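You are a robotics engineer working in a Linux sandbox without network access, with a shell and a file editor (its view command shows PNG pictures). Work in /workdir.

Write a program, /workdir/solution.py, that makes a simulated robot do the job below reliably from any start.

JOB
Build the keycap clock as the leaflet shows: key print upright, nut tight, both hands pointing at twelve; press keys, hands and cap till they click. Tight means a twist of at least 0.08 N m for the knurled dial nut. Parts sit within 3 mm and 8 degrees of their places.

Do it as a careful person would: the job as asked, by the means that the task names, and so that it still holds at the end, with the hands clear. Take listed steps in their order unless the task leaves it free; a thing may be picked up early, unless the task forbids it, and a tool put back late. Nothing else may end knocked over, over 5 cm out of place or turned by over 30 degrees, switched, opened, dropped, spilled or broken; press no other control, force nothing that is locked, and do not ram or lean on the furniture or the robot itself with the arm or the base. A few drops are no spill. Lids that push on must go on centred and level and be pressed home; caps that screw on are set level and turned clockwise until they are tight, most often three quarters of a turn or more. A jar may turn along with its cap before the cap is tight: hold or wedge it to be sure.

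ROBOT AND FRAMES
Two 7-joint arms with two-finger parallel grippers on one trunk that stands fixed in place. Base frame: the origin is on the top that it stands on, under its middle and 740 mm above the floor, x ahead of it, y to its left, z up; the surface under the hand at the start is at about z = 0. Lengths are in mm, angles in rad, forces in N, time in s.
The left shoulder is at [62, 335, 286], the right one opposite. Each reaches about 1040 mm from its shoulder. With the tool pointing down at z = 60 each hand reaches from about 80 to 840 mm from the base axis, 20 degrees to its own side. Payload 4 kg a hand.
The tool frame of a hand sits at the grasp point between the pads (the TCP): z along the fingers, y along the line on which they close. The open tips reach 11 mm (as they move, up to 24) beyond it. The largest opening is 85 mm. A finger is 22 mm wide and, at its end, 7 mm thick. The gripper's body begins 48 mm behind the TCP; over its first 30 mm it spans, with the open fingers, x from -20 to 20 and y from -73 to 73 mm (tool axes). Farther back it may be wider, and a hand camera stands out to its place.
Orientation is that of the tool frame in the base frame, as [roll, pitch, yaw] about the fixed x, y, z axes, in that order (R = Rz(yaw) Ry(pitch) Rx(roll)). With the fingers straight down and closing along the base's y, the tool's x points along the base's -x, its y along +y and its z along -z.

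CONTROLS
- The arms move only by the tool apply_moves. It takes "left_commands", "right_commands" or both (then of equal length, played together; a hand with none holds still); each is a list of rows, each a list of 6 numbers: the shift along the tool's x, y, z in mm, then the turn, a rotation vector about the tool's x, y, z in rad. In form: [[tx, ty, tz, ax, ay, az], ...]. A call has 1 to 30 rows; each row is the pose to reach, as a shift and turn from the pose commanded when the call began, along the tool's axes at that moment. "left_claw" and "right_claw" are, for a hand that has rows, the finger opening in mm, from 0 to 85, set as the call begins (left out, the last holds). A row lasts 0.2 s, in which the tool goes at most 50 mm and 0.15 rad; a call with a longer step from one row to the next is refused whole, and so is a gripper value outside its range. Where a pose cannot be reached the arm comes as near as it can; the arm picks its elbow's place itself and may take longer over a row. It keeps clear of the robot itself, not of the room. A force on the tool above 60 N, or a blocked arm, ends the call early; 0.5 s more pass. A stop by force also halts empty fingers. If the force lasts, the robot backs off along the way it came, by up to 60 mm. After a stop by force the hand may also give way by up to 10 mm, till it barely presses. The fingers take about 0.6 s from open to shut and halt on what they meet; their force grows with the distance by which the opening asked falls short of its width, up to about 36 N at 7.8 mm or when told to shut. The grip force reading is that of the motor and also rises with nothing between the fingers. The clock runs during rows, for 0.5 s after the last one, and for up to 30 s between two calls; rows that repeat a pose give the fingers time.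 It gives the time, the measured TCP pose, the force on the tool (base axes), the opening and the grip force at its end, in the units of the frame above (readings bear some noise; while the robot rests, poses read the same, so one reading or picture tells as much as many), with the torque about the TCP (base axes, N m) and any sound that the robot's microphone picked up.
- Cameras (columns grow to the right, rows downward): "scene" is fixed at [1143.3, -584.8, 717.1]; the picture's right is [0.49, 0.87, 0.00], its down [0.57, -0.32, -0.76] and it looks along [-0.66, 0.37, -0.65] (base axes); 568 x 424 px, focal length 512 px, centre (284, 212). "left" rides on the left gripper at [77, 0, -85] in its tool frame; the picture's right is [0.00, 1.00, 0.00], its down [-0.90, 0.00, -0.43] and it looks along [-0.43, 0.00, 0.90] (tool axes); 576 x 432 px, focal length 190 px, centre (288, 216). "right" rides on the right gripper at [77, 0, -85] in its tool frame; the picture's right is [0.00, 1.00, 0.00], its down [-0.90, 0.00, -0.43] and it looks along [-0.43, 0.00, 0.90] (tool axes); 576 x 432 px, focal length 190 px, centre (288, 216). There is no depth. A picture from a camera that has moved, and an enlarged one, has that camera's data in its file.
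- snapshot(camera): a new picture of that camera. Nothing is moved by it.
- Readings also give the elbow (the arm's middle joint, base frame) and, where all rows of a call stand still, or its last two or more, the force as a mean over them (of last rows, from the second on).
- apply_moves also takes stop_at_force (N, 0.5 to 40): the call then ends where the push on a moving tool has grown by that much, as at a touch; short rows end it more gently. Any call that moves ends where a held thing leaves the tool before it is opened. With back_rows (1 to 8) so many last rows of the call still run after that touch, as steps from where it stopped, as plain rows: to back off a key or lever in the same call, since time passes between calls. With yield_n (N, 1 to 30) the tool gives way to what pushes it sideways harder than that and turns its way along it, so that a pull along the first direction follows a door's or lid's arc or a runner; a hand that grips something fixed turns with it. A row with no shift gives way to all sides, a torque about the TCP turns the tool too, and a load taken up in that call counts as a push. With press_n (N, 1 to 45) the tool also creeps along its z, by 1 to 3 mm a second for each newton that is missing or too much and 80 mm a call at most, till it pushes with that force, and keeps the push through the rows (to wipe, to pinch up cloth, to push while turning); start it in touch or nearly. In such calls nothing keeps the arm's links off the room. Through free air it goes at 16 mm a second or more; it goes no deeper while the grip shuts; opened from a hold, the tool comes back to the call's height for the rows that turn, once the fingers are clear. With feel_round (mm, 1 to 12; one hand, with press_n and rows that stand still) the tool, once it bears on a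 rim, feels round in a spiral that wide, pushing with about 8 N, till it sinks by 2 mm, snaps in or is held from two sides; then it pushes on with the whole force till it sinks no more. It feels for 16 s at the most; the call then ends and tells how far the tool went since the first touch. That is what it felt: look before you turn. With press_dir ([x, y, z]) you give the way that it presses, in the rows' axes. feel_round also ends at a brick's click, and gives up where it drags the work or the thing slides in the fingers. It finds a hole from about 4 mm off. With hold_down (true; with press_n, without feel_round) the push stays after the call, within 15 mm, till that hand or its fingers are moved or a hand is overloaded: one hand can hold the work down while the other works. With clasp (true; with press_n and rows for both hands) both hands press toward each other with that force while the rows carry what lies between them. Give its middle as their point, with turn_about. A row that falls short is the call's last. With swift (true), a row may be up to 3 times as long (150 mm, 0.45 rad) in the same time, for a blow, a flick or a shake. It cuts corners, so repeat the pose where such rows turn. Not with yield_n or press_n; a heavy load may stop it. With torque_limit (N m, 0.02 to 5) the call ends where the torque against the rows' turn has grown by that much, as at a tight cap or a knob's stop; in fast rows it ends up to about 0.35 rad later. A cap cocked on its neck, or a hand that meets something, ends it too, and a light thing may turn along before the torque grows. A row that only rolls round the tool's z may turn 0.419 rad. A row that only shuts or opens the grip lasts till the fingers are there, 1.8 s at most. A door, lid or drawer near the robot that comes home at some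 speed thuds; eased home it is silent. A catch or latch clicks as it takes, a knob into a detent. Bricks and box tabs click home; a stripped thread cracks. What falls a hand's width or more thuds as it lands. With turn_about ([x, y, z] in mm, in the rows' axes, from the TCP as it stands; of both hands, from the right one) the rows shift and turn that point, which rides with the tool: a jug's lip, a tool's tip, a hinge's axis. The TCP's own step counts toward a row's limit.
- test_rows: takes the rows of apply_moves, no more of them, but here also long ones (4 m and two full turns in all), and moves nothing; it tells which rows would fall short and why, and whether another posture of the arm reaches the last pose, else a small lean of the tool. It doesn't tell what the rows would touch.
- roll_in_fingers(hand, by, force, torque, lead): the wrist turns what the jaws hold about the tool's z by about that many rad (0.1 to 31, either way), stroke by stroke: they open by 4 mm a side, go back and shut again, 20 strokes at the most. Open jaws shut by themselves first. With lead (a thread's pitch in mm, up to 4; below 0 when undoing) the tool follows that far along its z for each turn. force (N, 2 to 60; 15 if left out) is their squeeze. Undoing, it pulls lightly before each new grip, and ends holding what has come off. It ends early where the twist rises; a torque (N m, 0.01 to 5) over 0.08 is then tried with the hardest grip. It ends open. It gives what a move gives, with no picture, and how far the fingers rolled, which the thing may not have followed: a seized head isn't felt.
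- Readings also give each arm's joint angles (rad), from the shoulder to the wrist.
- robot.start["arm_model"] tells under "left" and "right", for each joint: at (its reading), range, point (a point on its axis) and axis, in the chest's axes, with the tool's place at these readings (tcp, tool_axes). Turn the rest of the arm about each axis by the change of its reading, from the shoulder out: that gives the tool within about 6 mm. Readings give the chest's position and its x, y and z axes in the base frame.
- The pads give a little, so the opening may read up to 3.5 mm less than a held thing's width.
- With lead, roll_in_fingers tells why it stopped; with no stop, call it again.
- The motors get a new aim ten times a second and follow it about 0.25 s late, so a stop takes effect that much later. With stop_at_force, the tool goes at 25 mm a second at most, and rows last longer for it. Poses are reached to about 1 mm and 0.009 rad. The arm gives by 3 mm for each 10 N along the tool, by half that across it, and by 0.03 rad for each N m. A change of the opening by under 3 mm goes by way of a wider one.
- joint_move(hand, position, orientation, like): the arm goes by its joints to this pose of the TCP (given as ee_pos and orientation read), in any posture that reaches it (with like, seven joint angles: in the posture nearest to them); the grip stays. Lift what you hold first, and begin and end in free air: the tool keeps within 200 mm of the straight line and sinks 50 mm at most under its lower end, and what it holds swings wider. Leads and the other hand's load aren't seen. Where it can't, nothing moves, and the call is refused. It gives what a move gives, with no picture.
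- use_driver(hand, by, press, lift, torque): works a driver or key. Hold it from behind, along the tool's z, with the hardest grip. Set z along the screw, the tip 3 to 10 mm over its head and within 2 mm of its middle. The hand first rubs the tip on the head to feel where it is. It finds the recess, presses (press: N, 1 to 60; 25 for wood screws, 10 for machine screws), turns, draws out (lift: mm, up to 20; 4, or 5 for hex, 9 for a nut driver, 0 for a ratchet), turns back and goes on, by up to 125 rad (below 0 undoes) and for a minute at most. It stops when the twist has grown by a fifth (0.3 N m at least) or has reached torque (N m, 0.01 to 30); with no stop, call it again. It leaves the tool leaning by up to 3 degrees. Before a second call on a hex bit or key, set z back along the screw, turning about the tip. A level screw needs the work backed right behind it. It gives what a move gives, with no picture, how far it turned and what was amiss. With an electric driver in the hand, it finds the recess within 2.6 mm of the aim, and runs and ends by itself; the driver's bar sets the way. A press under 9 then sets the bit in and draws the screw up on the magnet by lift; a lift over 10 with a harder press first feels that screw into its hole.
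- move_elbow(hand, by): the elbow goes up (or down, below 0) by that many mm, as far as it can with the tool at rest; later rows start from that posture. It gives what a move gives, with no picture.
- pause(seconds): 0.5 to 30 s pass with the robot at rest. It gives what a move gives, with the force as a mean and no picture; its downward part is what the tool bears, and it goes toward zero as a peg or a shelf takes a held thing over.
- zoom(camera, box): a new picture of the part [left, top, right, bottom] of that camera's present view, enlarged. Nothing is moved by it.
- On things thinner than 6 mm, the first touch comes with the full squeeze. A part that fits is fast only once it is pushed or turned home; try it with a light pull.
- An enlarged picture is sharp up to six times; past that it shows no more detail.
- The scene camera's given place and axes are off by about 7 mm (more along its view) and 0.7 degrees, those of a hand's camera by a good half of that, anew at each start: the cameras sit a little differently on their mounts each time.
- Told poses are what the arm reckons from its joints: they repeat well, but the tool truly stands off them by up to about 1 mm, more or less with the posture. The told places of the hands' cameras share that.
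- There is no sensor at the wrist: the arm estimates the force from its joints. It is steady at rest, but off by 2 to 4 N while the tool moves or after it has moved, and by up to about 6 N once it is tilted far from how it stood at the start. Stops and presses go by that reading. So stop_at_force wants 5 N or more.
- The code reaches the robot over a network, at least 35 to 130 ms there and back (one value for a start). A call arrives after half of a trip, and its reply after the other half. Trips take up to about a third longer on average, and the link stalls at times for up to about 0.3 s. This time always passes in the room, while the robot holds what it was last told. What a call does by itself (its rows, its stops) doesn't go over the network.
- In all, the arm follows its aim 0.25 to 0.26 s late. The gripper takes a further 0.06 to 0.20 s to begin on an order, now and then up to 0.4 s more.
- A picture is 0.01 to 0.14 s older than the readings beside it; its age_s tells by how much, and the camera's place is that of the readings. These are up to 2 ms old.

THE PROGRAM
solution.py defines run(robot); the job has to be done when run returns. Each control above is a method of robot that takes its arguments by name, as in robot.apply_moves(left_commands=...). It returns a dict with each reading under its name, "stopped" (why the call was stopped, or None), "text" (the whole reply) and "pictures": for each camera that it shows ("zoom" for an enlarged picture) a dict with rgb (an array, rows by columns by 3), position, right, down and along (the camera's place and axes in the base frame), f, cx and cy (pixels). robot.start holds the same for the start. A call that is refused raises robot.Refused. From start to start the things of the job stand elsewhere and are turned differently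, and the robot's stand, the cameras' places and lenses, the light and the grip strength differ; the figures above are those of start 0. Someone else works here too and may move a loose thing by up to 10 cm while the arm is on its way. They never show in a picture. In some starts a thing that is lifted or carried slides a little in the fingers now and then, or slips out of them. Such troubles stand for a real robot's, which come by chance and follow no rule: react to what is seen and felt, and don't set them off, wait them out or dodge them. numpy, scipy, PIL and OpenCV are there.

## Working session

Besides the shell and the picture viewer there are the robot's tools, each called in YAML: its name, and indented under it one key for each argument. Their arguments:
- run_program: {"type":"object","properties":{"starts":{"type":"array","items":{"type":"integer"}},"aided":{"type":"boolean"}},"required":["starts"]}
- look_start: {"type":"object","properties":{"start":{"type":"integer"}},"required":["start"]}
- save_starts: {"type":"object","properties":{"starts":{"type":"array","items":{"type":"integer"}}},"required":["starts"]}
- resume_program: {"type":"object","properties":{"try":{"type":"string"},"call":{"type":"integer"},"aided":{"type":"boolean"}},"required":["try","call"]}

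Start 0 reads:
t: 0.0
left_ee_pos: [452.3, 79.6, 317.5]
left_orientation: [3.141, 0.002, 3.142]
left_ft_force: [0.0, 0.0, 0.0]
left_moment: [0.0, 0.0, 0.0]
left_width: 85.0
left_gripper_force: 0.1
left_joint angles: [0.335, 0.403, -0.356, 1.344, 0.14, 1.417, 2.456]
left_elbow: [216.1, 282.0, 674.0]
right_ee_pos: [353.2, -294.6, 352.3]
right_orientation: [3.14, 0.004, -3.14]
right_ft_force: [0.0, 0.0, 0.0]
right_moment: [0.0, 0.0, 0.0]
right_width: 85.0
right_gripper_force: 0.1
right_joint angles: [1.934, -0.564, 1.138, 1.778, 0.508, 1.613, 2.304]
right_elbow: [147.0, -533.0, 644.0]
chest position: [0.1, 0.0, 285.8]
chest axes: [[1.0, 0.0, 0.0], [0.0, 1.0, 0.0], [0.0, 0.0, 1.0]]
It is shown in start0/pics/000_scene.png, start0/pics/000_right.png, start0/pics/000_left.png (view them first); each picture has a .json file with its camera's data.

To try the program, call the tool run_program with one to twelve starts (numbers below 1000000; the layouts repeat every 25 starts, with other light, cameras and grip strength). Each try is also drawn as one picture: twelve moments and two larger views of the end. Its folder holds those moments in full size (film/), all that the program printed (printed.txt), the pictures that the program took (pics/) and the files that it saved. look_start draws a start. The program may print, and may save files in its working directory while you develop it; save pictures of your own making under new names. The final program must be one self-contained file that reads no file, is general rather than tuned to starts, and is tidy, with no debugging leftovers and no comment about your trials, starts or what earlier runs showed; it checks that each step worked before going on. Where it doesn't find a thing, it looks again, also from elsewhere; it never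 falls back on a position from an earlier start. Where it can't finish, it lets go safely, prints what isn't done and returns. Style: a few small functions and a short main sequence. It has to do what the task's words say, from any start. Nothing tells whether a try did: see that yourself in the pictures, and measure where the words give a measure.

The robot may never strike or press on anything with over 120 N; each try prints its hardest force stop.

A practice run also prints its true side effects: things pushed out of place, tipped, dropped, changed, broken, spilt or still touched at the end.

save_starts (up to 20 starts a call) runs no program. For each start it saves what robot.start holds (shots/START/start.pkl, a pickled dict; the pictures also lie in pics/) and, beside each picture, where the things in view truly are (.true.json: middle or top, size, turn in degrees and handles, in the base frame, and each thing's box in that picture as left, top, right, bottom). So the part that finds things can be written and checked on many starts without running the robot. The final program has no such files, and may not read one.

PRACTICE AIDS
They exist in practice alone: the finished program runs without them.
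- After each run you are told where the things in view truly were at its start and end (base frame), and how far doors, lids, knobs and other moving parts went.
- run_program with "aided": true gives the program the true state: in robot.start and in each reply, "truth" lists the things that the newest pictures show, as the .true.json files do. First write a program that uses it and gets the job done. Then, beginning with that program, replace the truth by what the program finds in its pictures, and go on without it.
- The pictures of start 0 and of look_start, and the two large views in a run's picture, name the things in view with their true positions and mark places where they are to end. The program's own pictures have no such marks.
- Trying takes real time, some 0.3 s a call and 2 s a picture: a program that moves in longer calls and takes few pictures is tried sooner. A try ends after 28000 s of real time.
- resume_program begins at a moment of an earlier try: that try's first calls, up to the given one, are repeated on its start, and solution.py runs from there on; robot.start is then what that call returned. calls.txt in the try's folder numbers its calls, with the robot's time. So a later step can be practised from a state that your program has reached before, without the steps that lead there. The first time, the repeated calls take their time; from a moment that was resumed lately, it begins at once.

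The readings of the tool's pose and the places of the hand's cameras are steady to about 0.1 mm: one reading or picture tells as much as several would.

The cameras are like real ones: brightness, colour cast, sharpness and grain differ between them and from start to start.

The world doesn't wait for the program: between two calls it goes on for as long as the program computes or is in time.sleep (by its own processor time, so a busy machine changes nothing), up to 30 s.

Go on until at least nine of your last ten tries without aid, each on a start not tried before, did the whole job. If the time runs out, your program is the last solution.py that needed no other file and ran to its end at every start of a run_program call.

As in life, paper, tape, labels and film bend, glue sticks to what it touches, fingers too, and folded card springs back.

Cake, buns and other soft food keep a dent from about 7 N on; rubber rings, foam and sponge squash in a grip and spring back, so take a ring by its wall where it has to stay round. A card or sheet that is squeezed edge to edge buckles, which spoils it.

```bash
cd /workdir && ls -laR . | head -50 && for f in start0/pics/*.json; do echo $f; cat $f; echo; done
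```

```text
.:
total 16
drwxr-xr-x  4 agent agent 4096 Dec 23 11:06 .
drwxr-xr-x 22 root  root  4096 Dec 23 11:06 ..
drwxr-xr-x  2 agent agent 4096 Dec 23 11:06 pics
drwxr-xr-x  3 agent agent 4096 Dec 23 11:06 start0

./pics:
total 8
drwxr-xr-x 2 agent agent 4096 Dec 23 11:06 .
drwxr-xr-x 4 agent agent 4096 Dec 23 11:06 ..

./start0:
total 12
drwxr-xr-x 3 agent agent 4096 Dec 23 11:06 .
drwxr-xr-x 4 agent agent 4096 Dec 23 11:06 ..
drwxr-xr-x 2 agent agent 4096 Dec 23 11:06 pics

./start0/pics:
total 1112
drwxr-xr-x 2 agent agent   4096 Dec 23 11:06 .
drwxr-xr-x 3 agent agent   4096 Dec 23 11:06 ..
-rw-r--r-- 1 agent agent    191 Jan  1  1970 000_left.json
-rw-r--r-- 1 agent agent 331470 Jan  1  1970 000_left.png
-rw-r--r-- 1 agent agent    189 Jan  1  1970 000_right.json
-rw-r--r-- 1 agent agent 408971 Jan  1  1970 000_right.png
-rw-r--r-- 1 agent agent    196 Jan  1  1970 000_scene.json
-rw-r--r-- 1 agent agent 374402 Jan  1  1970 000_scene.png
start0/pics/000_left.json
{"position": [374.9, 80.3, 402.5], "right": [0.0002, 1.0, -0.0021], "down": [0.9013, 0.0008, 0.4332], "along": [0.4332, -0.002, -0.9013], "f": 190.3, "cx": 288.0, "cy": 216.0, "age_s": 0.091}
start0/pics/000_right.json
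{"position": [275.8, -295.1, 436.5], "right": [-0.0014, 1.0, 0.0004], "down": [0.9009, 0.001, 0.434], "along": [0.434, 0.001, -0.9009], "f": 190.3, "cx": 288.0, "cy": 216.0, "age_s": 0.079}
start0/pics/000_scene.json
{"position": [1143.3, -584.8, 717.1], "right": [0.4925, 0.8703, 0.0], "down": [0.5684, -0.3216, -0.7573], "along": [-0.6591, 0.3729, -0.6531], "f": 511.5, "cx": 284.0, "cy": 212.0, "age_s": 0.114}
```

View /workdir/start0/pics/000_scene.png

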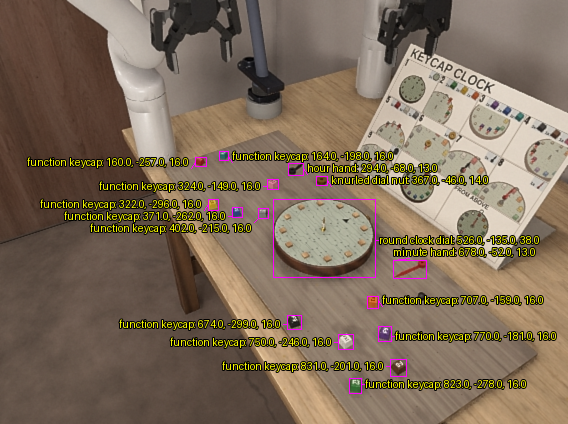

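View /workdir/start0/pics/000_right.png

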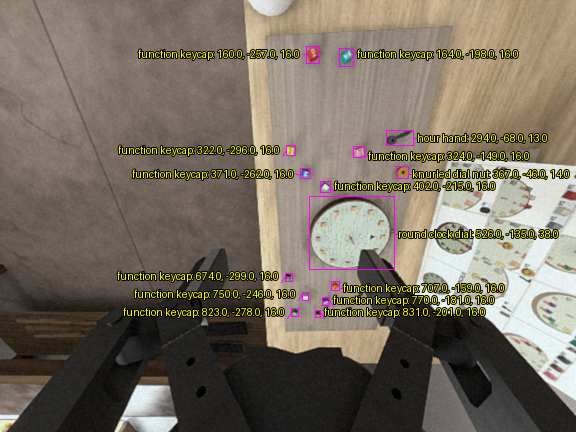

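View /workdir/start0/pics/000_left.png

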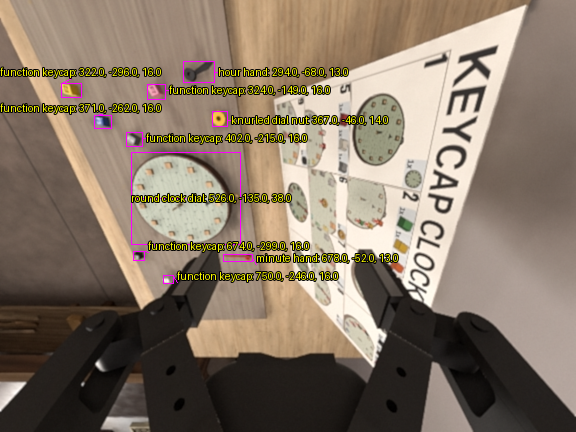

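save_starts:
  starts: [0,1,2,3,4,5,6,7,8,9,10,11]

```text
shots/0: start.pkl, pics/000_scene.true.json, pics/000_right.true.json, pics/000_left.true.json
shots/1: start.pkl, pics/000_scene.true.json, pics/000_right.true.json, pics/000_left.true.json
shots/2: start.pkl, pics/000_scene.true.json, pics/000_right.true.json, pics/000_left.true.json
shots/3: start.pkl, pics/000_scene.true.json, pics/000_right.true.json, pics/000_left.true.json
shots/4: start.pkl, pics/000_scene.true.json, pics/000_right.true.json, pics/000_left.true.json
shots/5: start.pkl, pics/000_scene.true.json, pics/000_right.true.json, pics/000_left.true.json
shots/6: start.pkl, pics/000_scene.true.json, pics/000_right.true.json, pics/000_left.true.json
shots/7: start.pkl, pics/000_scene.true.json, pics/000_right.true.json, pics/000_left.true.json
shots/8: start.pkl, pics/000_scene.true.json, pics/000_right.true.json, pics/000_left.true.json
shots/9: start.pkl, pics/000_scene.true.json, pics/000_right.true.json, pics/000_left.true.json
shots/10: start.pkl, pics/000_scene.true.json, pics/000_right.true.json, pics/000_left.true.json
shots/11: start.pkl, pics/000_scene.true.json, pics/000_right.true.json, pics/000_left.true.json
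```

```bash
cd /workdir && cat > solution.py <<'EOF'
import numpy as np, pickle
from PIL import Image
def run(robot):
    print(robot.start["text"])
    print({k:(v if k not in ("pictures",) else None) for k,v in robot.start.items()})
    for i,box in enumerate([[350,40,568,270],[380,40,480,130],[460,70,568,170],[355,90,460,190],[420,130,540,260],[265,185,385,285],[385,250,445,310],[275,150,345,200]]):
        r=robot.zoom(camera="scene",box=box)
        p=r["pictures"]["zoom"]
        print(r["text"], p["rgb"].shape, p["f"],p["cx"],p["cy"])
        Image.fromarray(p["rgb"]).save(f"z{i}.png")
EOF
nproc; free -g; python3 -c "import cv2,scipy,numpy;print(cv2.__version__,scipy.__version__,numpy.__version__)"; pip list 2>/dev/null; fc-list | head
```

```text
2
               total        used        free      shared  buff/cache   available
Mem:               3           0           3           0           0           3
Swap:              0           0           0
4.12.0 1.16.1 2.3.5bash: fc-list: command not found
```

run_program:
  starts: [0]
  aided: true

```text
start 0: the program ran to its end; ended at 2 s after 8 calls; force stops 0; side effects: none; picture: runs/002_start0/film.png
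truly, at the start (base frame, mm): round clock dial middle [526.0, -135.0, 38.0], turned 2.0 degrees; function keycap middle [707.0, -159.0, 16.0], turned -38.0 degrees; function keycap middle [322.0, -296.0, 16.0], turned 172.0 degrees; function keycap middle [823.0, -278.0, 16.0], turned 52.0 degrees; function keycap middle [164.0, -198.0, 16.0], turned -52.0 degrees; function keycap middle [371.0, -262.0, 16.0], turned -13.0 degrees; function keycap middle [770.0, -181.0, 16.0], turned 133.0 degrees; function keycap middle [324.0, -149.0, 16.0], turned 19.0 degrees; function keycap middle [831.0, -201.0, 16.0], turned -88.0 degrees; function keycap middle [674.0, -299.0, 16.0], turned -9.0 degrees; function keycap middle [402.0, -215.0, 16.0], turned 54.0 degrees; function keycap middle [750.0, -246.0, 16.0], turned 4.0 degrees; function keycap middle [160.0, -257.0, 16.0], turned -153.0 degrees; knurled dial nut middle [367.0, -46.0, 14.0], turned 125.0 degrees; hour hand middle [294.0, -68.0, 13.0], turned 24.0 degrees; minute hand middle [678.0, -52.0, 13.0], turned 178.0 degrees
truly, at the end (base frame, mm): round clock dial middle [526.0, -135.0, 38.0], turned 2.0 degrees; function keycap middle [707.0, -159.0, 16.0], turned -38.0 degrees; function keycap middle [322.0, -296.0, 16.0], turned 172.0 degrees; function keycap middle [823.0, -278.0, 16.0], turned 52.0 degrees; function keycap middle [164.0, -198.0, 16.0], turned -52.0 degrees; function keycap middle [371.0, -262.0, 16.0], turned -13.0 degrees; function keycap middle [770.0, -181.0, 16.0], turned 133.0 degrees; function keycap middle [324.0, -149.0, 16.0], turned 19.0 degrees; function keycap middle [831.0, -201.0, 16.0], turned -88.0 degrees; function keycap middle [674.0, -299.0, 16.0], turned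 -9.0 degrees; function keycap middle [402.0, -215.0, 16.0], turned 54.0 degrees; function keycap middle [750.0, -246.0, 16.0], turned 4.0 degrees; function keycap middle [160.0, -257.0, 16.0], turned -153.0 degrees; knurled dial nut middle [367.0, -46.0, 14.0], turned 125.0 degrees; hour hand middle [294.0, -68.0, 13.0], turned 24.0 degrees; minute hand middle [678.0, -52.0, 13.0], turned 178.0 degrees
_z': [9.0, 18.0]}, {'name': 'hour hand', 'centre': [294.0, -68.0, 13.0], 'size': [18.0, 55.0, 8.0], 'yaw': 24.0, 'tilt': 0, 'foot_top_z': [9.0, 18.0]}, {'name': 'minute hand', 'centre': [678.0, -52.0, 13.0], 'size': [15.0, 74.0, 8.0], 'yaw': 178.0, 'tilt': 0, 'foot_top_z': [9.0, 18.0]}], 'pictures': None, 'arm_model': {'left': {'at': [0.33493, 0.40265, -0.35675, 1.34443, 0.13945, 1.41721, 2.45515], 'range': [[-3.05433, 3.05433], [-2.19911, 2.19911], [-3.05433, 3.05433], [0.03491, 2.53073], [-3.05433, 3.05433], [-2.04204, 2.04204], [-3.05433, 3.05433]], 'point': [[60.0, 330.0, -128.3], [61.8, 335.1, 0.0], [141.7, 314.0, 193.6], [215.7, 281.9, 388.0], [371.2, 146.4, 357.3], [452.0, 79.9, 341.3], [452.2, 79.6, 173.8]], 'axis': [[0.0, 0.0, -1.0], [0.3288, 0.9444, 0.0], [0.3701, -0.1288, 0.92], [0.6115, 0.7794, -0.1368], [0.7646, -0.6265, -0.1514], [0.6338, 0.7735, 0.0006], [0.0016, -0.0006, -1.0]], 'slides': [False, False, False, False, False, False, False], 'tcp': [452.4, 79.6, 31.8], 'tool_axes': [[-1.0, 0.0001, -0.0016], [0.0001, 1.0, -0.0006], [0.0016, -0.0006, -1.0]]}, 'right': {'at': [1.9347, -0.56461, 1.13883, 1.77832, 0.50876, 1.61234, 2.30453], 'range': [[-3.05433, 3.05433], [-2.19911, 2.19911], [-3.05433, 3.05433], [0.03491, 2.53073], [-3.05433, 3.05433], [-2.04204, 2.04204], [-3.05433, 3.05433]], 'point': [[60.0, -330.0, -128.3], [65.0, -328.1, 0.0], [111.0, -431.0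, 177.8], [146.9, -532.6, 358.6], [281.9, -374.2, 371.1], [352.5, -295.4, 375.9], [352.9, -294.9, 208.5]], 'axis': [[0.0, 0.0, 1.0], [-0.9345, -0.3559, 0.0], [-0.1904, 0.5, -0.8448], [-0.6643, 0.568, 0.4859], [-0.6681, -0.7427, -0.0452], [-0.7435, 0.6688, -0.0008], [-0.003, -0.0021, 1.0]], 'slides': [False, False, False, False, False, False, False], 'tcp': [353.3, -294.6, 66.4], 'tool_axes': [[-1.0, -0.0011, -0.003], [-0.0012, 1.0, 0.0021], [0.003, 0.0021, -1.0]]}}}
1.84 times; it has an f, cx and cy of its own (424, 568, 3) 942.9 44.5 317.1
4.71 times; it has an f, cx and cy of its own (424, 568, 3) 2409.7 -403.8 810.3
4.24 times; it has an f, cx and cy of its own (424, 568, 3) 2168.7 -636.2 602.1
4.24 times; it has an f, cx and cy of its own (424, 568, 3) 2168.7 -239.6 517.3
3.26 times; it has an f, cx and cy of its own (424, 568, 3) 1668.3 -355.3 267.4
4.24 times; it has an f, cx and cy of its own (424, 568, 3) 2168.7 110.2 114.5
7.07 times; it has an f, cx and cy of its own (424, 568, 3) 3614.6 -641.7 -268.5
8.11 times; it has an f, cx and cy of its own (424, 568, 3) 4150.4 73.0 512.2
```

```bash
cd /workdir && ls -R runs | head -60; head -c 3000 runs/002_start0/printed.txt; cat shots/0/pics/000_scene.true.json; ls shots/0 shots/0/pics
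```

```text
runs:
002_start0

runs/002_start0:
calls.txt
film
film.png
pics
printed.txt
solution.py
z0.png
z1.png
z2.png
z3.png
z4.png
z5.png
z6.png
z7.png

runs/002_start0/film:
00_0s.png
01_0s.png
02_0s.png
03_0s.png
04_0s.png
05_0s.png
06_2s.png
07_2s.png
08_2s.png
09_2s.png
10_2s.png
11_2s.png

runs/002_start0/pics:
000_left.json
000_left.png
000_right.json
000_right.png
000_scene.json
000_scene.png
001_zoom.json
001_zoom.png
002_zoom.json
002_zoom.png
003_zoom.json
003_zoom.png
004_zoom.json
004_zoom.png
005_zoom.json
005_zoom.png
006_zoom.json
006_zoom.png
007_zoom.json
007_zoom.png
008_zoom.json
008_zoom.png
t: 0.0
left_ee_pos: [452.3, 79.6, 317.5]
left_orientation: [3.141, 0.002, 3.142]
left_ft_force: [0.0, 0.0, 0.0]
left_moment: [0.0, 0.0, 0.0]
left_width: 85.0
left_gripper_force: 0.1
left_joint angles: [0.335, 0.403, -0.356, 1.344, 0.14, 1.417, 2.456]
left_elbow: [216.1, 282.0, 674.0]
right_ee_pos: [353.2, -294.6, 352.3]
right_orientation: [3.14, 0.004, -3.14]
right_ft_force: [0.0, 0.0, 0.0]
right_moment: [0.0, 0.0, 0.0]
right_width: 85.0
right_gripper_force: 0.1
right_joint angles: [1.934, -0.564, 1.138, 1.778, 0.508, 1.613, 2.304]
right_elbow: [147.0, -533.0, 644.0]
chest position: [0.1, 0.0, 285.8]
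chest axes: [[1.0, 0.0, 0.0], [0.0, 1.0, 0.0], [0.0, 0.0, 1.0]]
{'stopped': None, 'text': 't: 0.0\nleft_ee_pos: [452.3, 79.6, 317.5]\nleft_orientation: [3.141, 0.002, 3.142]\nleft_ft_force: [0.0, 0.0, 0.0]\nleft_moment: [0.0, 0.0, 0.0]\nleft_width: 85.0\nleft_gripper_force: 0.1\nleft_joint angles: [0.335, 0.403, -0.356, 1.344, 0.14, 1.417, 2.456]\nleft_elbow: [216.1, 282.0, 674.0]\nright_ee_pos: [353.2, -294.6, 352.3]\nright_orientation: [3.14, 0.004, -3.14]\nright_ft_force: [0.0, 0.0, 0.0]\nright_moment: [0.0, 0.0, 0.0]\nright_width: 85.0\nright_gripper_force: 0.1\nright_joint angles: [1.934, -0.564, 1.138, 1.778, 0.508, 1.613, 2.304]\nright_elbow: [147.0, -533.0, 644.0]\nchest position: [0.1, 0.0, 285.8]\nchest axes: [[1.0, 0.0, 0.0], [0.0, 1.0, 0.0], [0.0, 0.0, 1.0]]', 't': 0.0, 'left_ee_pos': [452.3, 79.6, 317.5], 'left_orientation': [3.141, 0.002, 3.142], 'left_ft_force': [0.0, 0.0, 0.0], 'left_moment': [0.0, 0.0, 0.0], 'left_width': 85.0, 'left_gripper_force': 0.1, 'left_joint angles': [0.335, 0.403, -0.356, 1.344, 0.14, 1.417, 2.456], 'left_elbow': [216.1, 282.0, 674.0], 'right_ee_pos': [353.2, -294.6, 352.3], 'right_orientation': [3.14, 0.004, -3.14], 'right_ft_force': [0.0, 0.0, 0.0], 'right_moment': [0.0, 0.0, 0.0], 'right_width': 85.0, 'right_gripper_force': 0.1, 'right_joint angles': [1.934, -0.564, 1.138, 1.778, 0.508, 1.613, 2.304], 'right_elbow': [147.0, -533.0, 644.0], 'chest position': [0.1, 0.0, 285.8], 'chest axes': [[1.0, 0.0, 0.0], [0.0, 1.0, 0.0], [0.0, 0.0, 1.0]], 'truth': [{'name': 'round clock dial', 'centre': [526.0, -135.0, 38.0], 'size': [200.0, 219.0, 58.0], 'yaw': 2.0, 'tilt': 0, 'foot_top_z': [9.0, 67.0]}, {'name': 'function keycap', 'centre': [707.0, -159.0, 16.0], 'size': [18.0, 18.0, 13.0], 'yaw': -38.0, 'tilt': 0, 'foot_top_z': [9.0, 22.0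]}, {'name': 'function keycap', 'centre': [322.0, -296.0, 16.0], 'size': [18.0, 18.0, 13.0], 'yaw': 172.0, 'tilt': 0, 'foot_top_z': [9.0, 22.0]}, {'name': 'function keycap', 'centre': [823.0, -278.0, 16.0], 'size': [18.0, 18.0, 13.0], 'yaw': 52.0, 'tilt': 0, 'foot_top_z': [9.0, 22.0]}, {'name': 'function keycap', 'centre': [164.0, -198.0, 16.0], 'size': [18.0, 18.0, 13.0], 'yaw': -52.0, 'tilt': 0, 'foot_top_z': [9.0, 22.0]}, {'name': 'function keycap', 'centre': [371.0, -262.0, 16.0], 'size': [18.0, 18.0, 13.0], 'yaw': -13.0, 'tilt': 0, 'foot_top_z': [9.0, 22.0]}, {'name': 'function{"time_s": 0.0, "things": [{"name": "round clock dial", "centre": [526.0, -135.0, 38.0], "size": [200.0, 219.0, 58.0], "yaw": 2.0, "tilt": 0, "foot_top_z": [9.0, 67.0], "box": [273, 199, 375, 277]}, {"name": "function keycap", "centre": [707.0, -159.0, 16.0], "size": [18.0, 18.0, 13.0], "yaw": -38.0, "tilt": 0, "foot_top_z": [9.0, 22.0], "box": [367, 296, 378, 308]}, {"name": "function keycap", "centre": [322.0, -296.0, 16.0], "size": [18.0, 18.0, 13.0], "yaw": 172.0, "tilt": 0, "foot_top_z": [9.0, 22.0], "box": [208, 199, 218, 210]}, {"name": "function keycap", "centre": [823.0, -278.0, 16.0], "size": [18.0, 18.0, 13.0], "yaw": 52.0, "tilt": 0, "foot_top_z": [9.0, 22.0], "box": [349, 378, 361, 393]}, {"name": "function keycap", "centre": [164.0, -198.0, 16.0], "size": [18.0, 18.0, 13.0], "yaw": -52.0, "tilt": 0, "foot_top_z": [9.0, 22.0], "box": [219, 151, 228, 160]}, {"name": "function keycap", "centre": [371.0, -262.0, 16.0], "size": [18.0, 18.0, 13.0], "yaw": -13.0, "tilt": 0, "foot_top_z": [9.0, 22.0], "box": [232, 207, 242, 217]}, {"name": "function keycap", "centre": [770.0, -181.0, 16.0], "size": [18.0, 18.0, 13.0], "yaw": 133.0, "tilt": 0, "foot_top_z": [9.0, 22.0], "box": [378, 326,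 391, 341]}, {"name": "function keycap", "centre": [324.0, -149.0, 16.0], "size": [18.0, 18.0, 13.0], "yaw": 19.0, "tilt": 0, "foot_top_z": [9.0, 22.0], "box": [267, 179, 278, 189]}, {"name": "function keycap", "centre": [831.0, -201.0, 16.0], "size": [18.0, 18.0, 13.0], "yaw": -88.0, "tilt": 0, "foot_top_z": [9.0, 22.0], "box": [390, 359, 406, 376]}, {"name": "function keycap", "centre": [674.0, -299.0, 16.0], "size": [18.0, 18.0, 13.0], "yaw": -9.0, "tilt": 0, "foot_top_z": [9.0, 22.0], "box": [287, 315, 301, 329]}, {"name": "function keycap", "centre": [402.0, -215.0, 16.0], "size": [18.0, 18.0, 13.0], "yaw": 54.0, "tilt": 0, "foot_top_z": [9.0, 22.0], "box": [258, 208, 268, 218]}, {"name": "function keycap", "centre": [750.0, -246.0, 16.0], "size": [18.0, 18.0, 13.0], "yaw": 4.0, "tilt": 0, "foot_top_z": [9.0, 22.0], "box": [338, 334, 353, 349]}, {"name": "function keycap", "centre": [160.0, -257.0, 16.0], "size": [18.0, 18.0, 13.0], "yaw": -153.0, "tilt": 0, "foot_top_z": [9.0, 22.0], "box": [195, 157, 206, 166]}, {"name": "knurled dial nut", "centre": [367.0, -46.0, 14.0], "size": [23.0, 23.0, 9.0], "yaw": 125.0, "tilt": 0, "foot_top_z": [9.0, 18.0], "box": [316, 176, 327, 185]}, {"name": "hour hand", "centre": [294.0, -68.0, 13.0], "size": [18.0, 55.0, 8.0], "yaw": 24.0, "tilt": 0, "foot_top_z": [9.0, 18.0], "box": [288, 163, 303, 175]}, {"name": "minute hand", "centre": [678.0, -52.0, 13.0], "size": [15.0, 74.0, 8.0], "yaw": 178.0, "tilt": 0, "foot_top_z": [9.0, 18.0], "box": [393, 260, 426, 278]}]}shots/0:
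pics
start.pkl

shots/0/pics:
000_left.json
000_left.png
000_left.true.json
000_right.json
000_right.png
000_right.true.json
000_scene.json
000_scene.png
000_scene.true.json
```

View /workdir/runs/002_start0/z0.png

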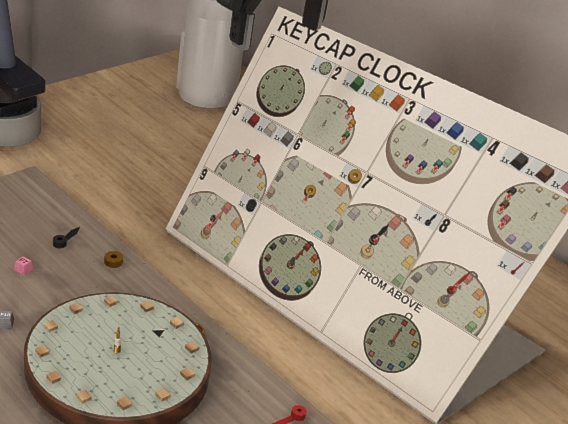

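```bash
cd /workdir && cat > mont.py <<'EOF'
import sys
from PIL import Image
def mont(out, files, cols=2, scale=1.0):
    ims=[Image.open(f).convert("RGB") if isinstance(f,str) else Image.fromarray(f) for f in files]
    w=max(i.width for i in ims);h=max(i.height for i in ims)
    rows=(len(ims)+cols-1)//cols
    M=Image.new("RGB",(w*cols,h*rows))
    for k,i in enumerate(ims): M.paste(i,((k%cols)*w,(k//cols)*h))
    if scale!=1: M=M.resize((int(M.width*scale),int(M.height*scale)),Image.LANCZOS)
    M.save(out)
if __name__=="__main__":
    mont(sys.argv[1],sys.argv[4:],int(sys.argv[2]),float(sys.argv[3]))
EOF
mkdir -p tmp; python3 mont.py tmp/a.png 2 1.4 runs/002_start0/z[1-4].png;  python3 mont.py tmp/b.png 2 1.2 runs/002_start0/z[5-7].png; python3 mont.py tmp/c.png 3 1 shots/{0,1,2,3,4,5,6,7,8,9,10,11}/pics/000_scene.png
```

```text
(no output)
```

View /workdir/tmp/a.png

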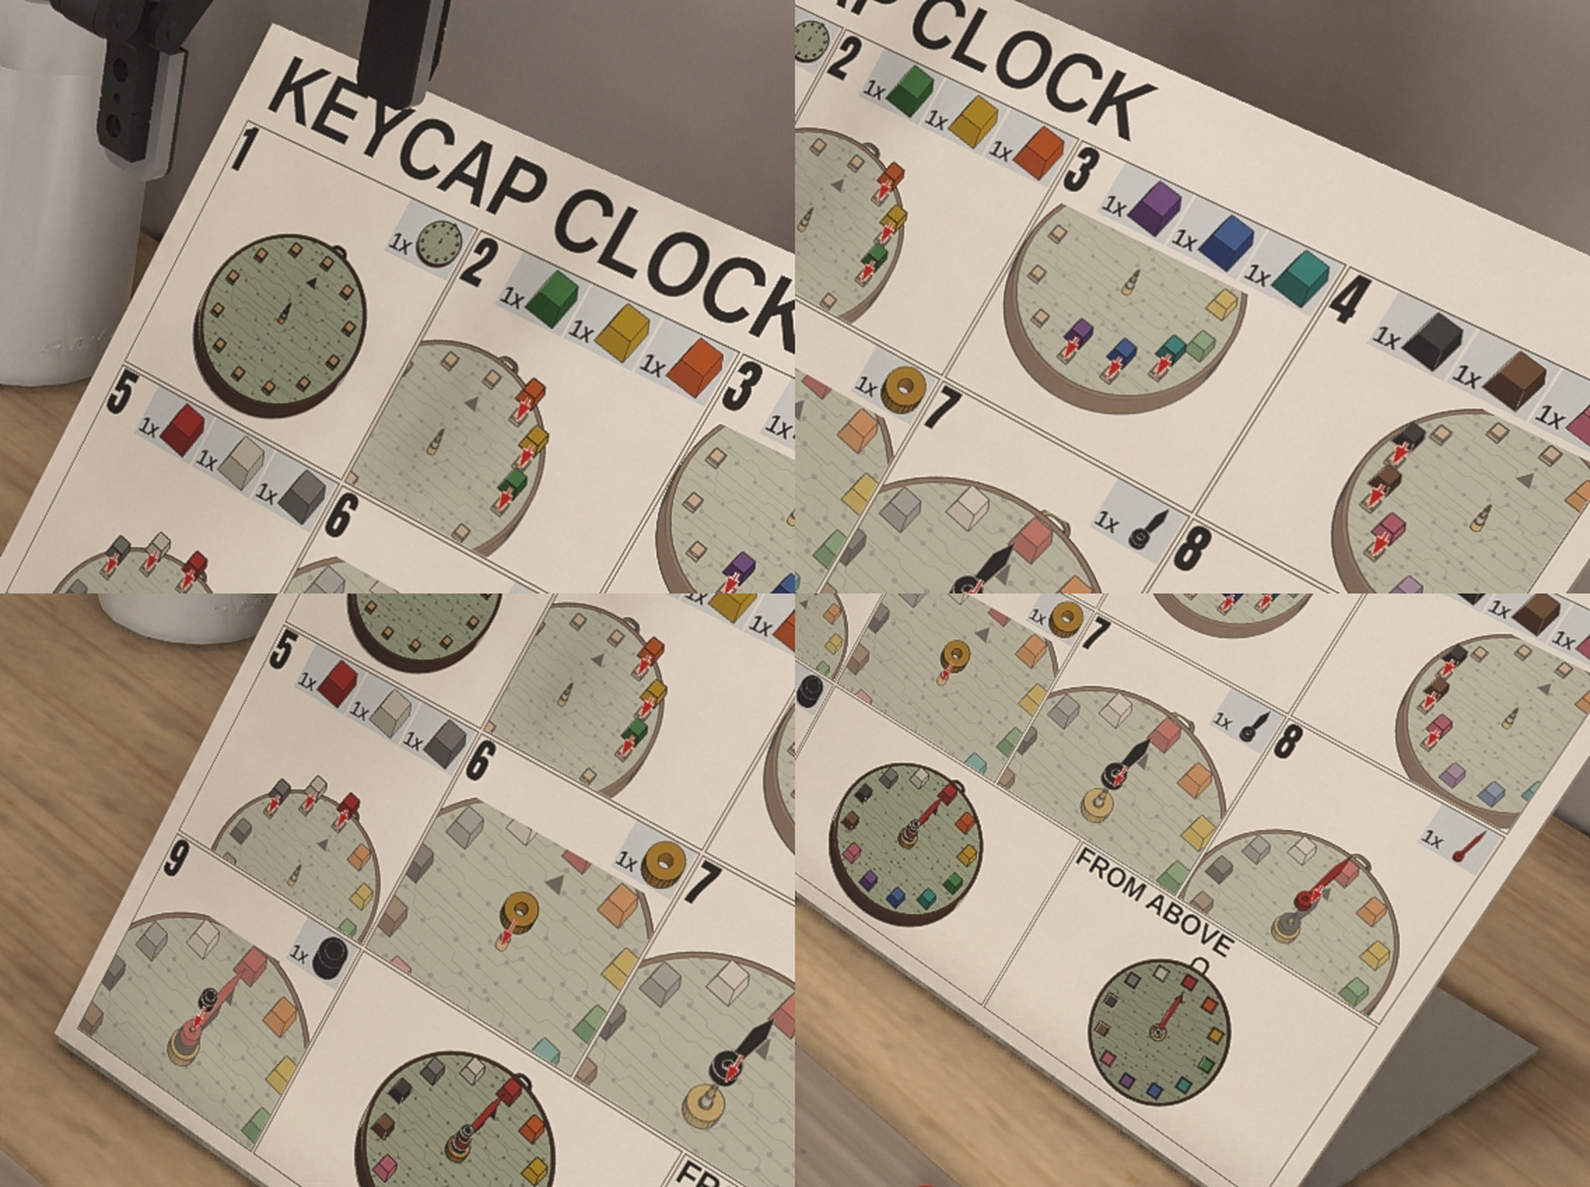

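View /workdir/tmp/b.png

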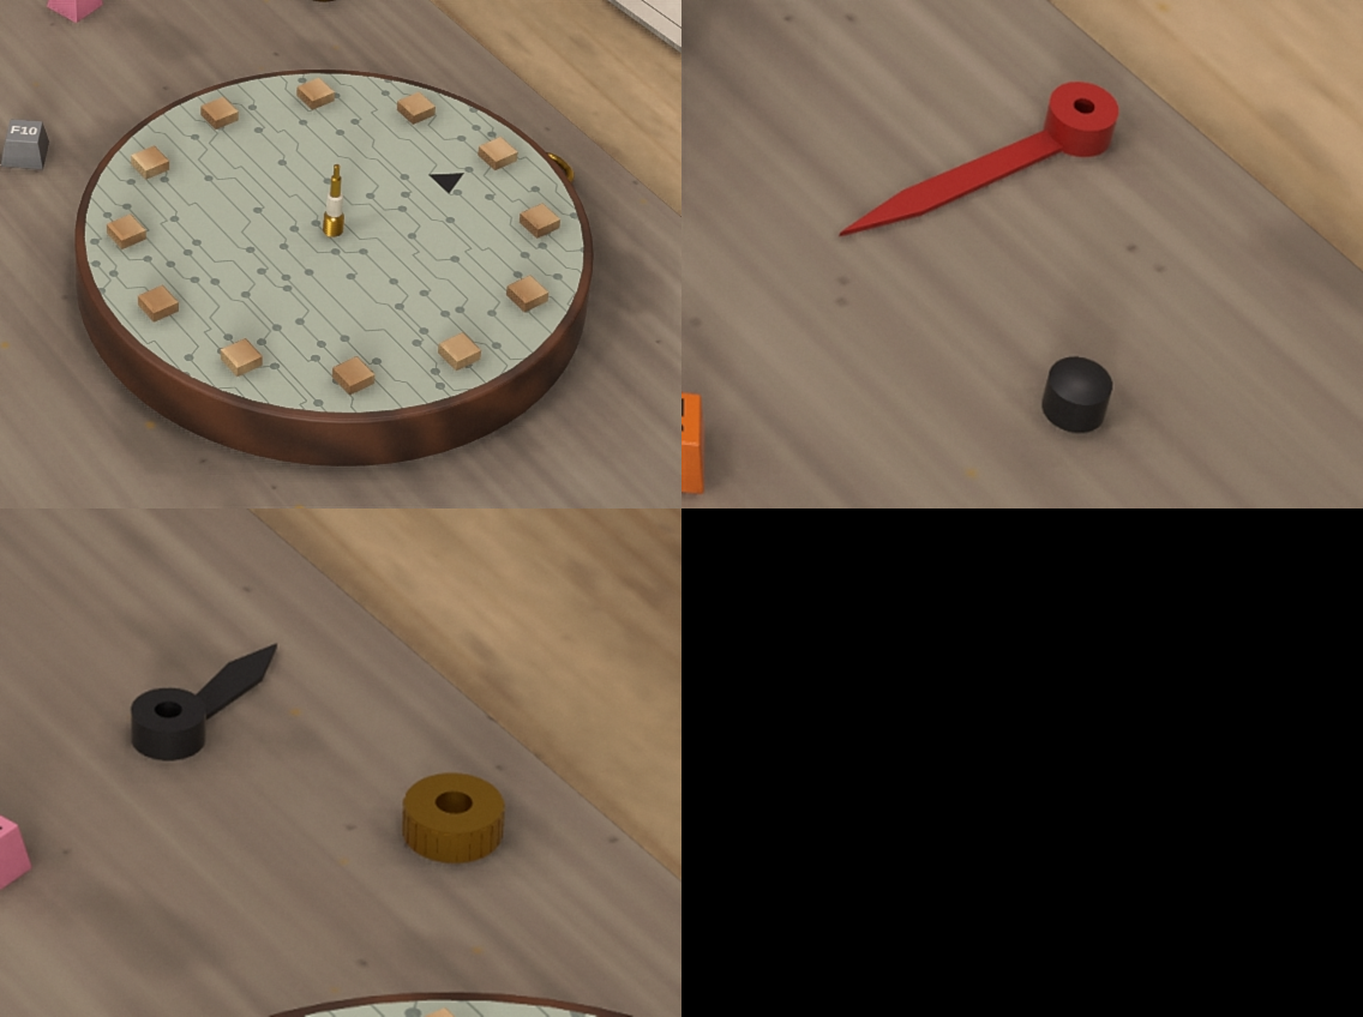

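View /workdir/tmp/c.png

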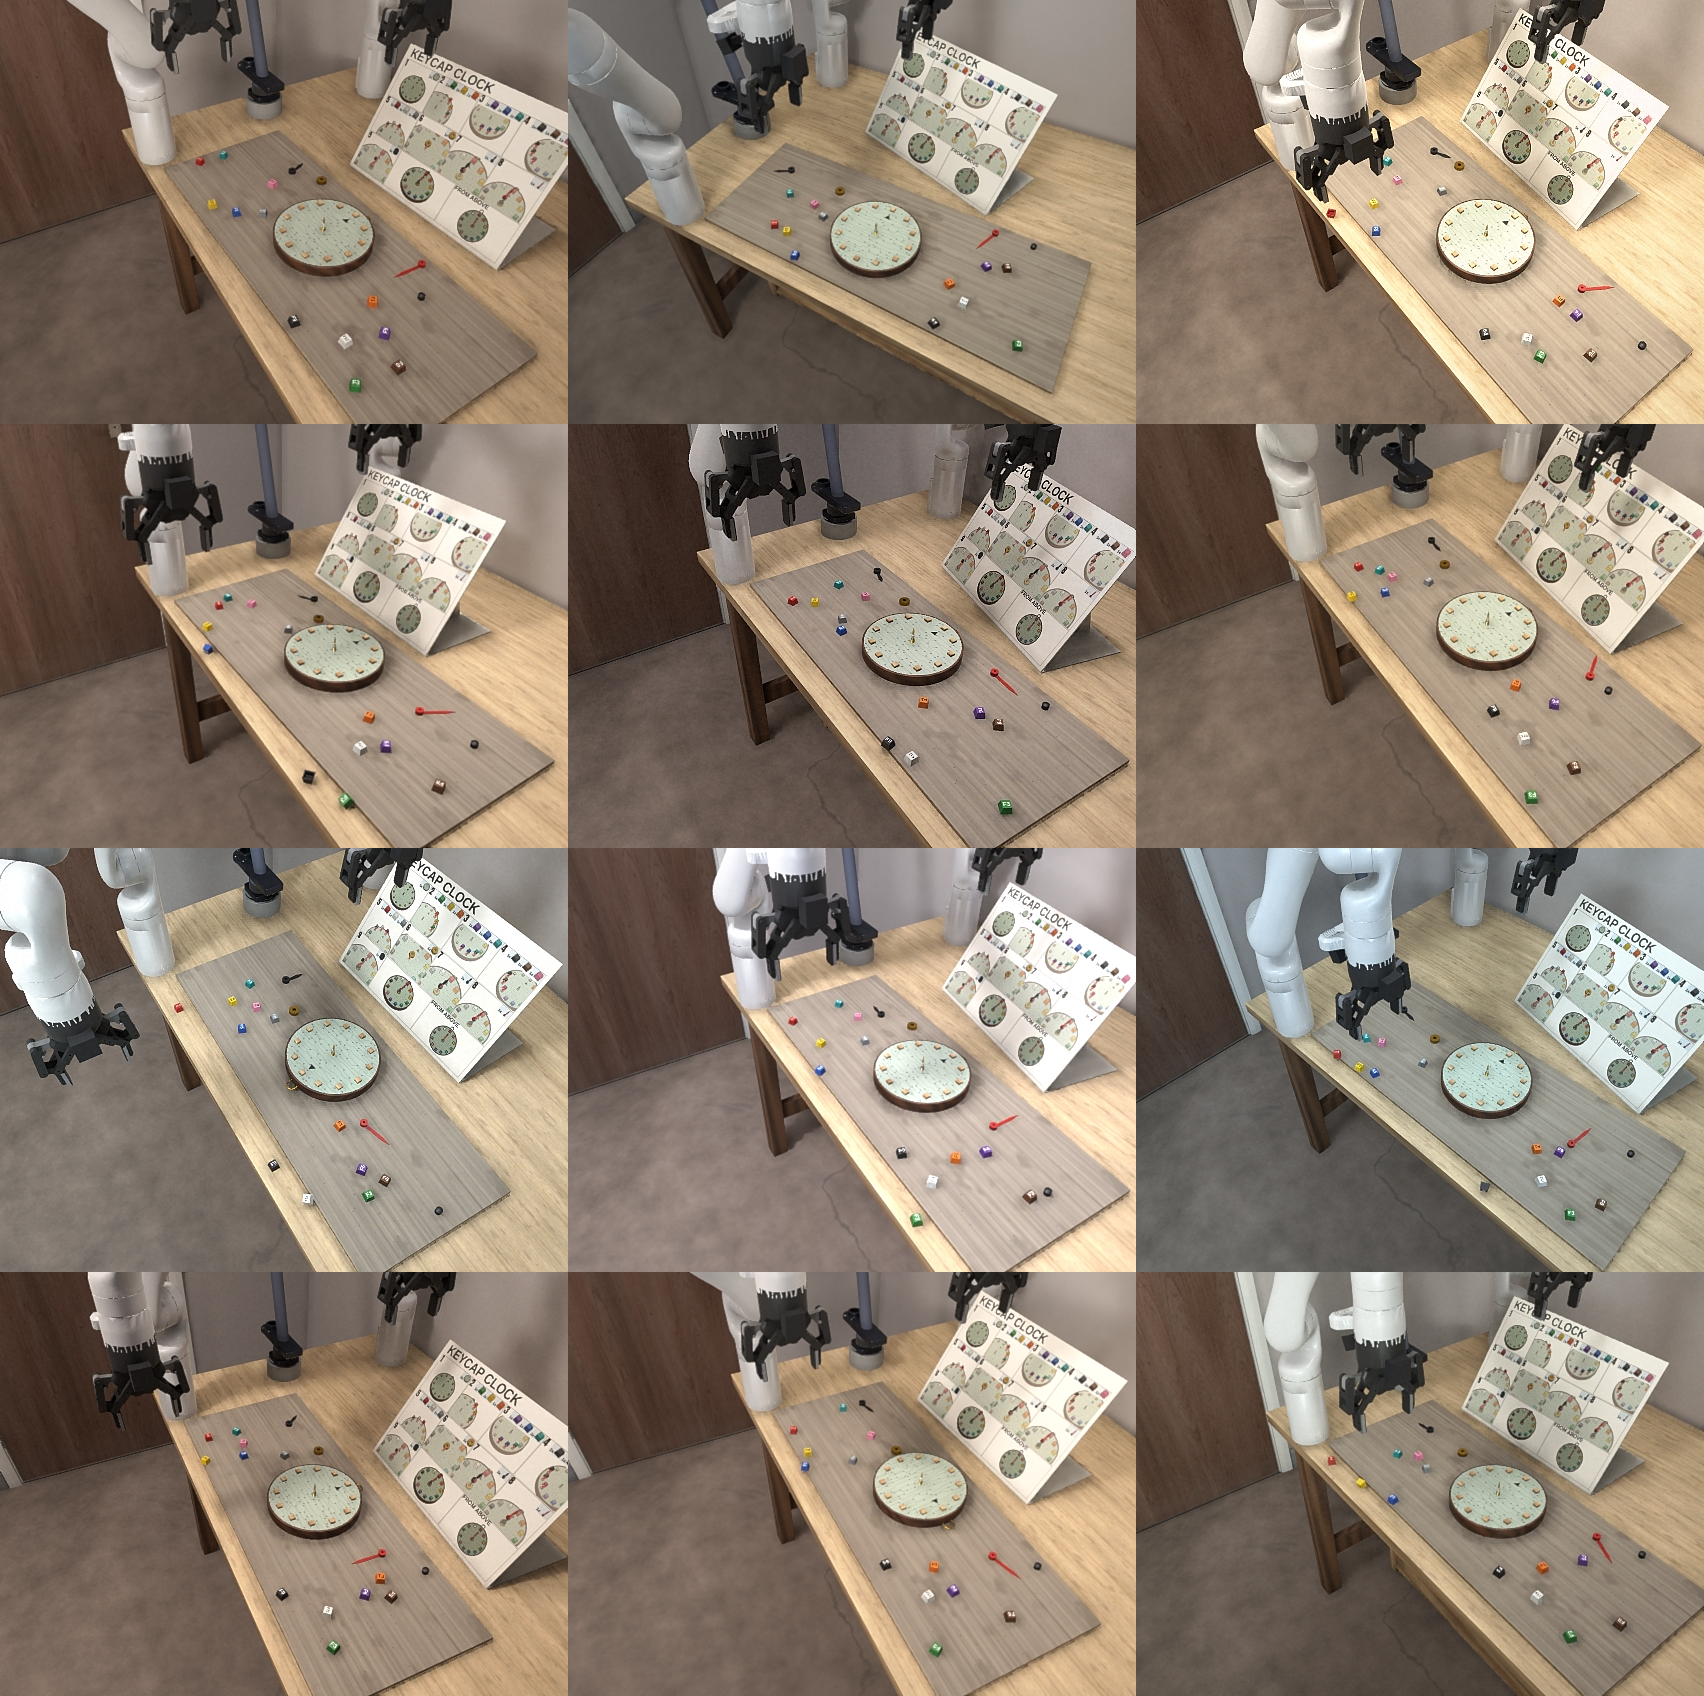

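```bash
cd /workdir && python3 - <<'EOF'
import json,pickle
for s in range(12):
    T=json.load(open(f"shots/{s}/pics/000_scene.true.json"))["things"]
    S=pickle.load(open(f"shots/{s}/start.pkl","rb"))
    print(s,"R",S["right_ee_pos"],S["right_orientation"],S["right_joint angles"],"L",S["left_ee_pos"],S["left_orientation"],"chest",S["chest position"], S["pictures"]["scene"]["position"],S["pictures"]["scene"]["f"],S["pictures"]["right"]["f"])
    print("   ",[(t["name"][:3],*map(int,t["centre"]),int(t["yaw"]),t["tilt"]) for t in T if t["name"]!="function keycap" or t["tilt"]!=0 or t["centre"][2]!=16], len(T))
    ks=[t["centre"] for t in T if t["name"]=="function keycap"]
    print("    x",min(k[0] for k in ks),max(k[0] for k in ks),"y",min(k[1] for k in ks),max(k[1] for k in ks))
EOF
```

```text
0 R [353.2, -294.6, 352.3] [3.14, 0.004, -3.14] [1.934, -0.564, 1.138, 1.778, 0.508, 1.613, 2.304] L [452.3, 79.6, 317.5] [3.141, 0.002, 3.142] chest [0.1, 0.0, 285.8] [1143.3 -584.8  717.1] 511.5 190.3
    [('rou', 526, -135, 38, 2, 0), ('knu', 367, -46, 14, 125, 0), ('hou', 294, -68, 13, 24, 0), ('min', 678, -52, 13, 178, 0)] 16
    x 160.0 831.0 y -299.0 -149.0
1 R [359.7, -287.1, 360.0] [-3.142, 0.002, -3.14] [1.969, -0.541, 1.171, 1.738, 0.497, 1.625, 2.316] L [459.2, 28.9, 362.8] [3.141, 0.0, -3.14] chest [0.1, 0.0, 285.8] [ 784.3 -768.4  800.8] 466.6 190.3
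    [('rou', 496, -179, 38, -1, 0), ('knu', 350, -100, 14, 0, 0), ('hou', 187, -106, 13, 121, 0), ('min', 708, -66, 13, 160, 0)] 16
    x 250.0 842.0 y -315.0 -119.0
2 R [468.8, -407.2, 315.7] [3.141, 0.002, 3.14] [0.623, 0.421, 1.21, 1.552, -0.394, 1.442, -2.536] L [458.3, 35.4, 361.9] [3.141, 0.0, 3.14] chest [-0.1, -0.0, 285.9] [ 954.6 -643.8  872.9] 527.5 190.3
    [('rou', 520, -140, 38, 0, 0), ('fun', 261, -362, 7, -140, 180), ('knu', 321, -53, 14, -25, 0), ('hou', 263, -61, 13, -64, 0), ('min', 732, -52, 13, -32, 0)] 16
    x 209.0 818.0 y -362.0 -128.0
3 R [496.7, -433.5, 300.6] [-3.141, 0.002, -3.141] [0.445, 0.48, 1.077, 1.482, -0.424, 1.431, -2.498] L [459.3, -16.1, 362.2] [-3.142, 0.0, 3.141] chest [0.0, -0.1, 285.8] [1205.6 -651.2  634.7] 519.2 190.3
    [('rou', 530, -141, 38, 2, 0), ('fun', 824, -329, 10, -88, 32), ('fun', 368, -356, 8, -152, 100), ('fun', 759, -352, 7, -47, 180), ('knu', 389, -96, 14, 156, 0), ('hou', 292, -66, 13, 121, 0), ('min', 747, -81, 13, -28, 0)] 16
    x 203.0 875.0 y -356.0 -177.0
4 R [461.8, -411.4, 326.9] [-3.14, 0.002, 3.142] [0.644, 0.407, 1.251, 1.543, -0.387, 1.47, -2.52] L [541.5, 49.2, 308.8] [-3.142, 0.0, -3.141] chest [0.1, -0.1, 285.8] [1149.  -681.8  689.4] 531.2 190.3
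    [('rou', 530, -139, 38, -1, 0), ('knu', 387, -61, 14, -114, 0), ('hou', 264, -45, 13, -109, 0), ('min', 696, -58, 13, -94, 0)] 16
    x 251.0 890.0 y -327.0 -125.0
5 R [366.1, -278.4, 345.4] [-3.142, 0.001, -3.142] [2.005, -0.524, 1.237, 1.763, 0.492, 1.566, 2.325] L [540.0, 62.2, 294.1] [3.141, 0.0, 3.142] chest [0.0, 0.1, 285.8] [1051.8 -656.7  747.2] 511.6 190.3
    [('rou', 520, -140, 38, 0, 0), ('knu', 300, -97, 14, 156, 0), ('hou', 223, -71, 13, -96, 0), ('min', 701, -37, 13, 31, 0)] 16
    x 200.0 836.0 y -326.0 -161.0
6 R [492.8, -547.2, 266.4] [3.14, 0.002, -3.14] [-0.077, 0.489, 0.627, 1.426, -0.29, 1.319, -2.419] L [459.7, -17.9, 363.1] [-3.141, 0.0, -3.141] chest [0.2, -0.0, 286.0] [1022.6 -530.   921.8] 524.1 190.3
    [('rou', 527, -131, 38, -174, 0), ('fun', 668, -344, 7, 91, 0), ('fun', 757, -325, 12, -39, 27), ('fun', 224, -341, 7, -90, 0), ('knu', 370, -121, 14, -175, 0), ('hou', 279, -71, 13, -1, 0), ('min', 711, -143, 13, -75, 0)] 16
    x 224.0 807.0 y -344.0 -169.0
7 R [503.7, -390.2, 337.5] [-3.141, 0.003, 3.14] [0.564, 0.471, 1.14, 1.391, -0.426, 1.541, -2.599] L [457.7, 44.6, 361.9] [-3.141, 0.0, 3.142] chest [0.2, 0.0, 285.8] [1118.  -663.9  718.6] 502.3 190.3
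    [('rou', 520, -140, 38, 0, 0), ('fun', 785, -351, 7, -19, 0), ('knu', 367, -65, 14, -114, 0), ('hou', 272, -100, 13, 83, 0), ('min', 700, -86, 13, 0, 0)] 16
    x 201.0 847.0 y -351.0 -157.0
8 R [410.9, -355.8, 269.1] [3.141, 0.002, -3.14] [1.03, 0.461, 1.576, 1.855, -0.478, 1.318, -2.464] L [459.0, 22.8, 362.0] [-3.141, 0.0, -3.14] chest [-0.2, 0.0, 285.8] [ 898.3 -751.3  864. ] 492.9 190.3
    [('rou', 520, -140, 38, 0, 0), ('fun', 679, -350, 8, 116, 100), ('knu', 352, -135, 14, -58, 0), ('hou', 244, -117, 13, -100, 0), ('min', 750, -129, 13, -8, 0)] 16
    x 222.0 856.0 y -350.0 -190.0
9 R [442.5, -444.5, 272.5] [3.14, 0.002, -3.141] [0.478, 0.363, 1.063, 1.705, -0.333, 1.269, -2.484] L [455.9, 59.4, 362.2] [3.142, 0.0, -3.141] chest [0.1, 0.1, 285.8] [1147.4 -502.8  759.4] 485.2 190.3
    [('rou', 519, -150, 38, 0, 0), ('knu', 373, -75, 14, 61, 0), ('hou', 235, -81, 13, 39, 0), ('min', 694, -130, 13, 176, 0)] 16
    x 219.0 829.0 y -331.0 -135.0
10 R [406.9, -359.9, 310.5] [3.141, 0.0, 3.14] [1.972, -0.695, 1.321, 1.761, 0.67, 1.58, 2.428] L [459.9, -8.5, 362.9] [3.142, 0.0, 3.14] chest [-0.0, -0.0, 285.8] [1106.1 -580.5  772.2] 484.8 190.3
    [('rou', 531, -134, 38, -87, 0), ('knu', 389, -117, 14, -64, 0), ('hou', 210, -103, 13, -76, 0), ('min', 756, -89, 13, -74, 0)] 16
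    x 191.0 844.0 y -329.0 -147.0
11 R [454.6, -366.5, 278.0] [-3.141, 0.002, 3.142] [0.67, 0.34, 1.038, 1.7, -0.305, 1.276, -2.709] L [459.2, 24.1, 362.0] [-3.14, 0.0, 3.14] chest [-0.1, 0.1, 285.8] [1053.7 -756.8  753.1] 529.1 190.3
    [('rou', 525, -138, 38, -1, 0), ('fun', 300, -337, 8, -164, 100), ('fun', 189, -346, 7, -21, 0), ('knu', 356, -95, 14, -1, 0), ('hou', 219, -98, 13, 92, 0), ('min', 741, -77, 13, -116, 0)] 16
    x 189.0 864.0 y -346.0 -133.0
```

look_start:
  start: 3

```text
t: 0.0
left_ee_pos: [459.3, -16.1, 362.2]
left_orientation: [-3.142, 0.0, 3.141]
left_ft_force: [0.0, 0.0, 0.0]
left_moment: [0.0, 0.0, 0.0]
left_width: 85.1
left_gripper_force: 0.1
left_joint angles: [0.822, 0.536, 0.227, 0.963, -0.115, 1.653, 2.506]
left_elbow: [210.9, 176.0, 647.1]
right_ee_pos: [496.7, -433.5, 300.6]
right_orientation: [-3.141, 0.002, -3.141]
right_ft_force: [0.0, 0.0, 0.0]
right_moment: [0.0, 0.0, 0.0]
right_width: 85.1
right_gripper_force: 0.1
right_joint angles: [0.445, 0.48, 1.077, 1.482, -0.424, 1.431, -2.498]
right_elbow: [243.8, -252.1, 656.1]
chest position: [0.0, -0.1, 285.8]
chest axes: [[1.0, -0.0002, 0.0], [0.0002, 1.0, 0.0], [0.0, 0.0, 1.0]]
pictures: runs/003_start3/pics/000_scene.png, runs/003_start3/pics/000_right.png, runs/003_start3/pics/000_left.png
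```

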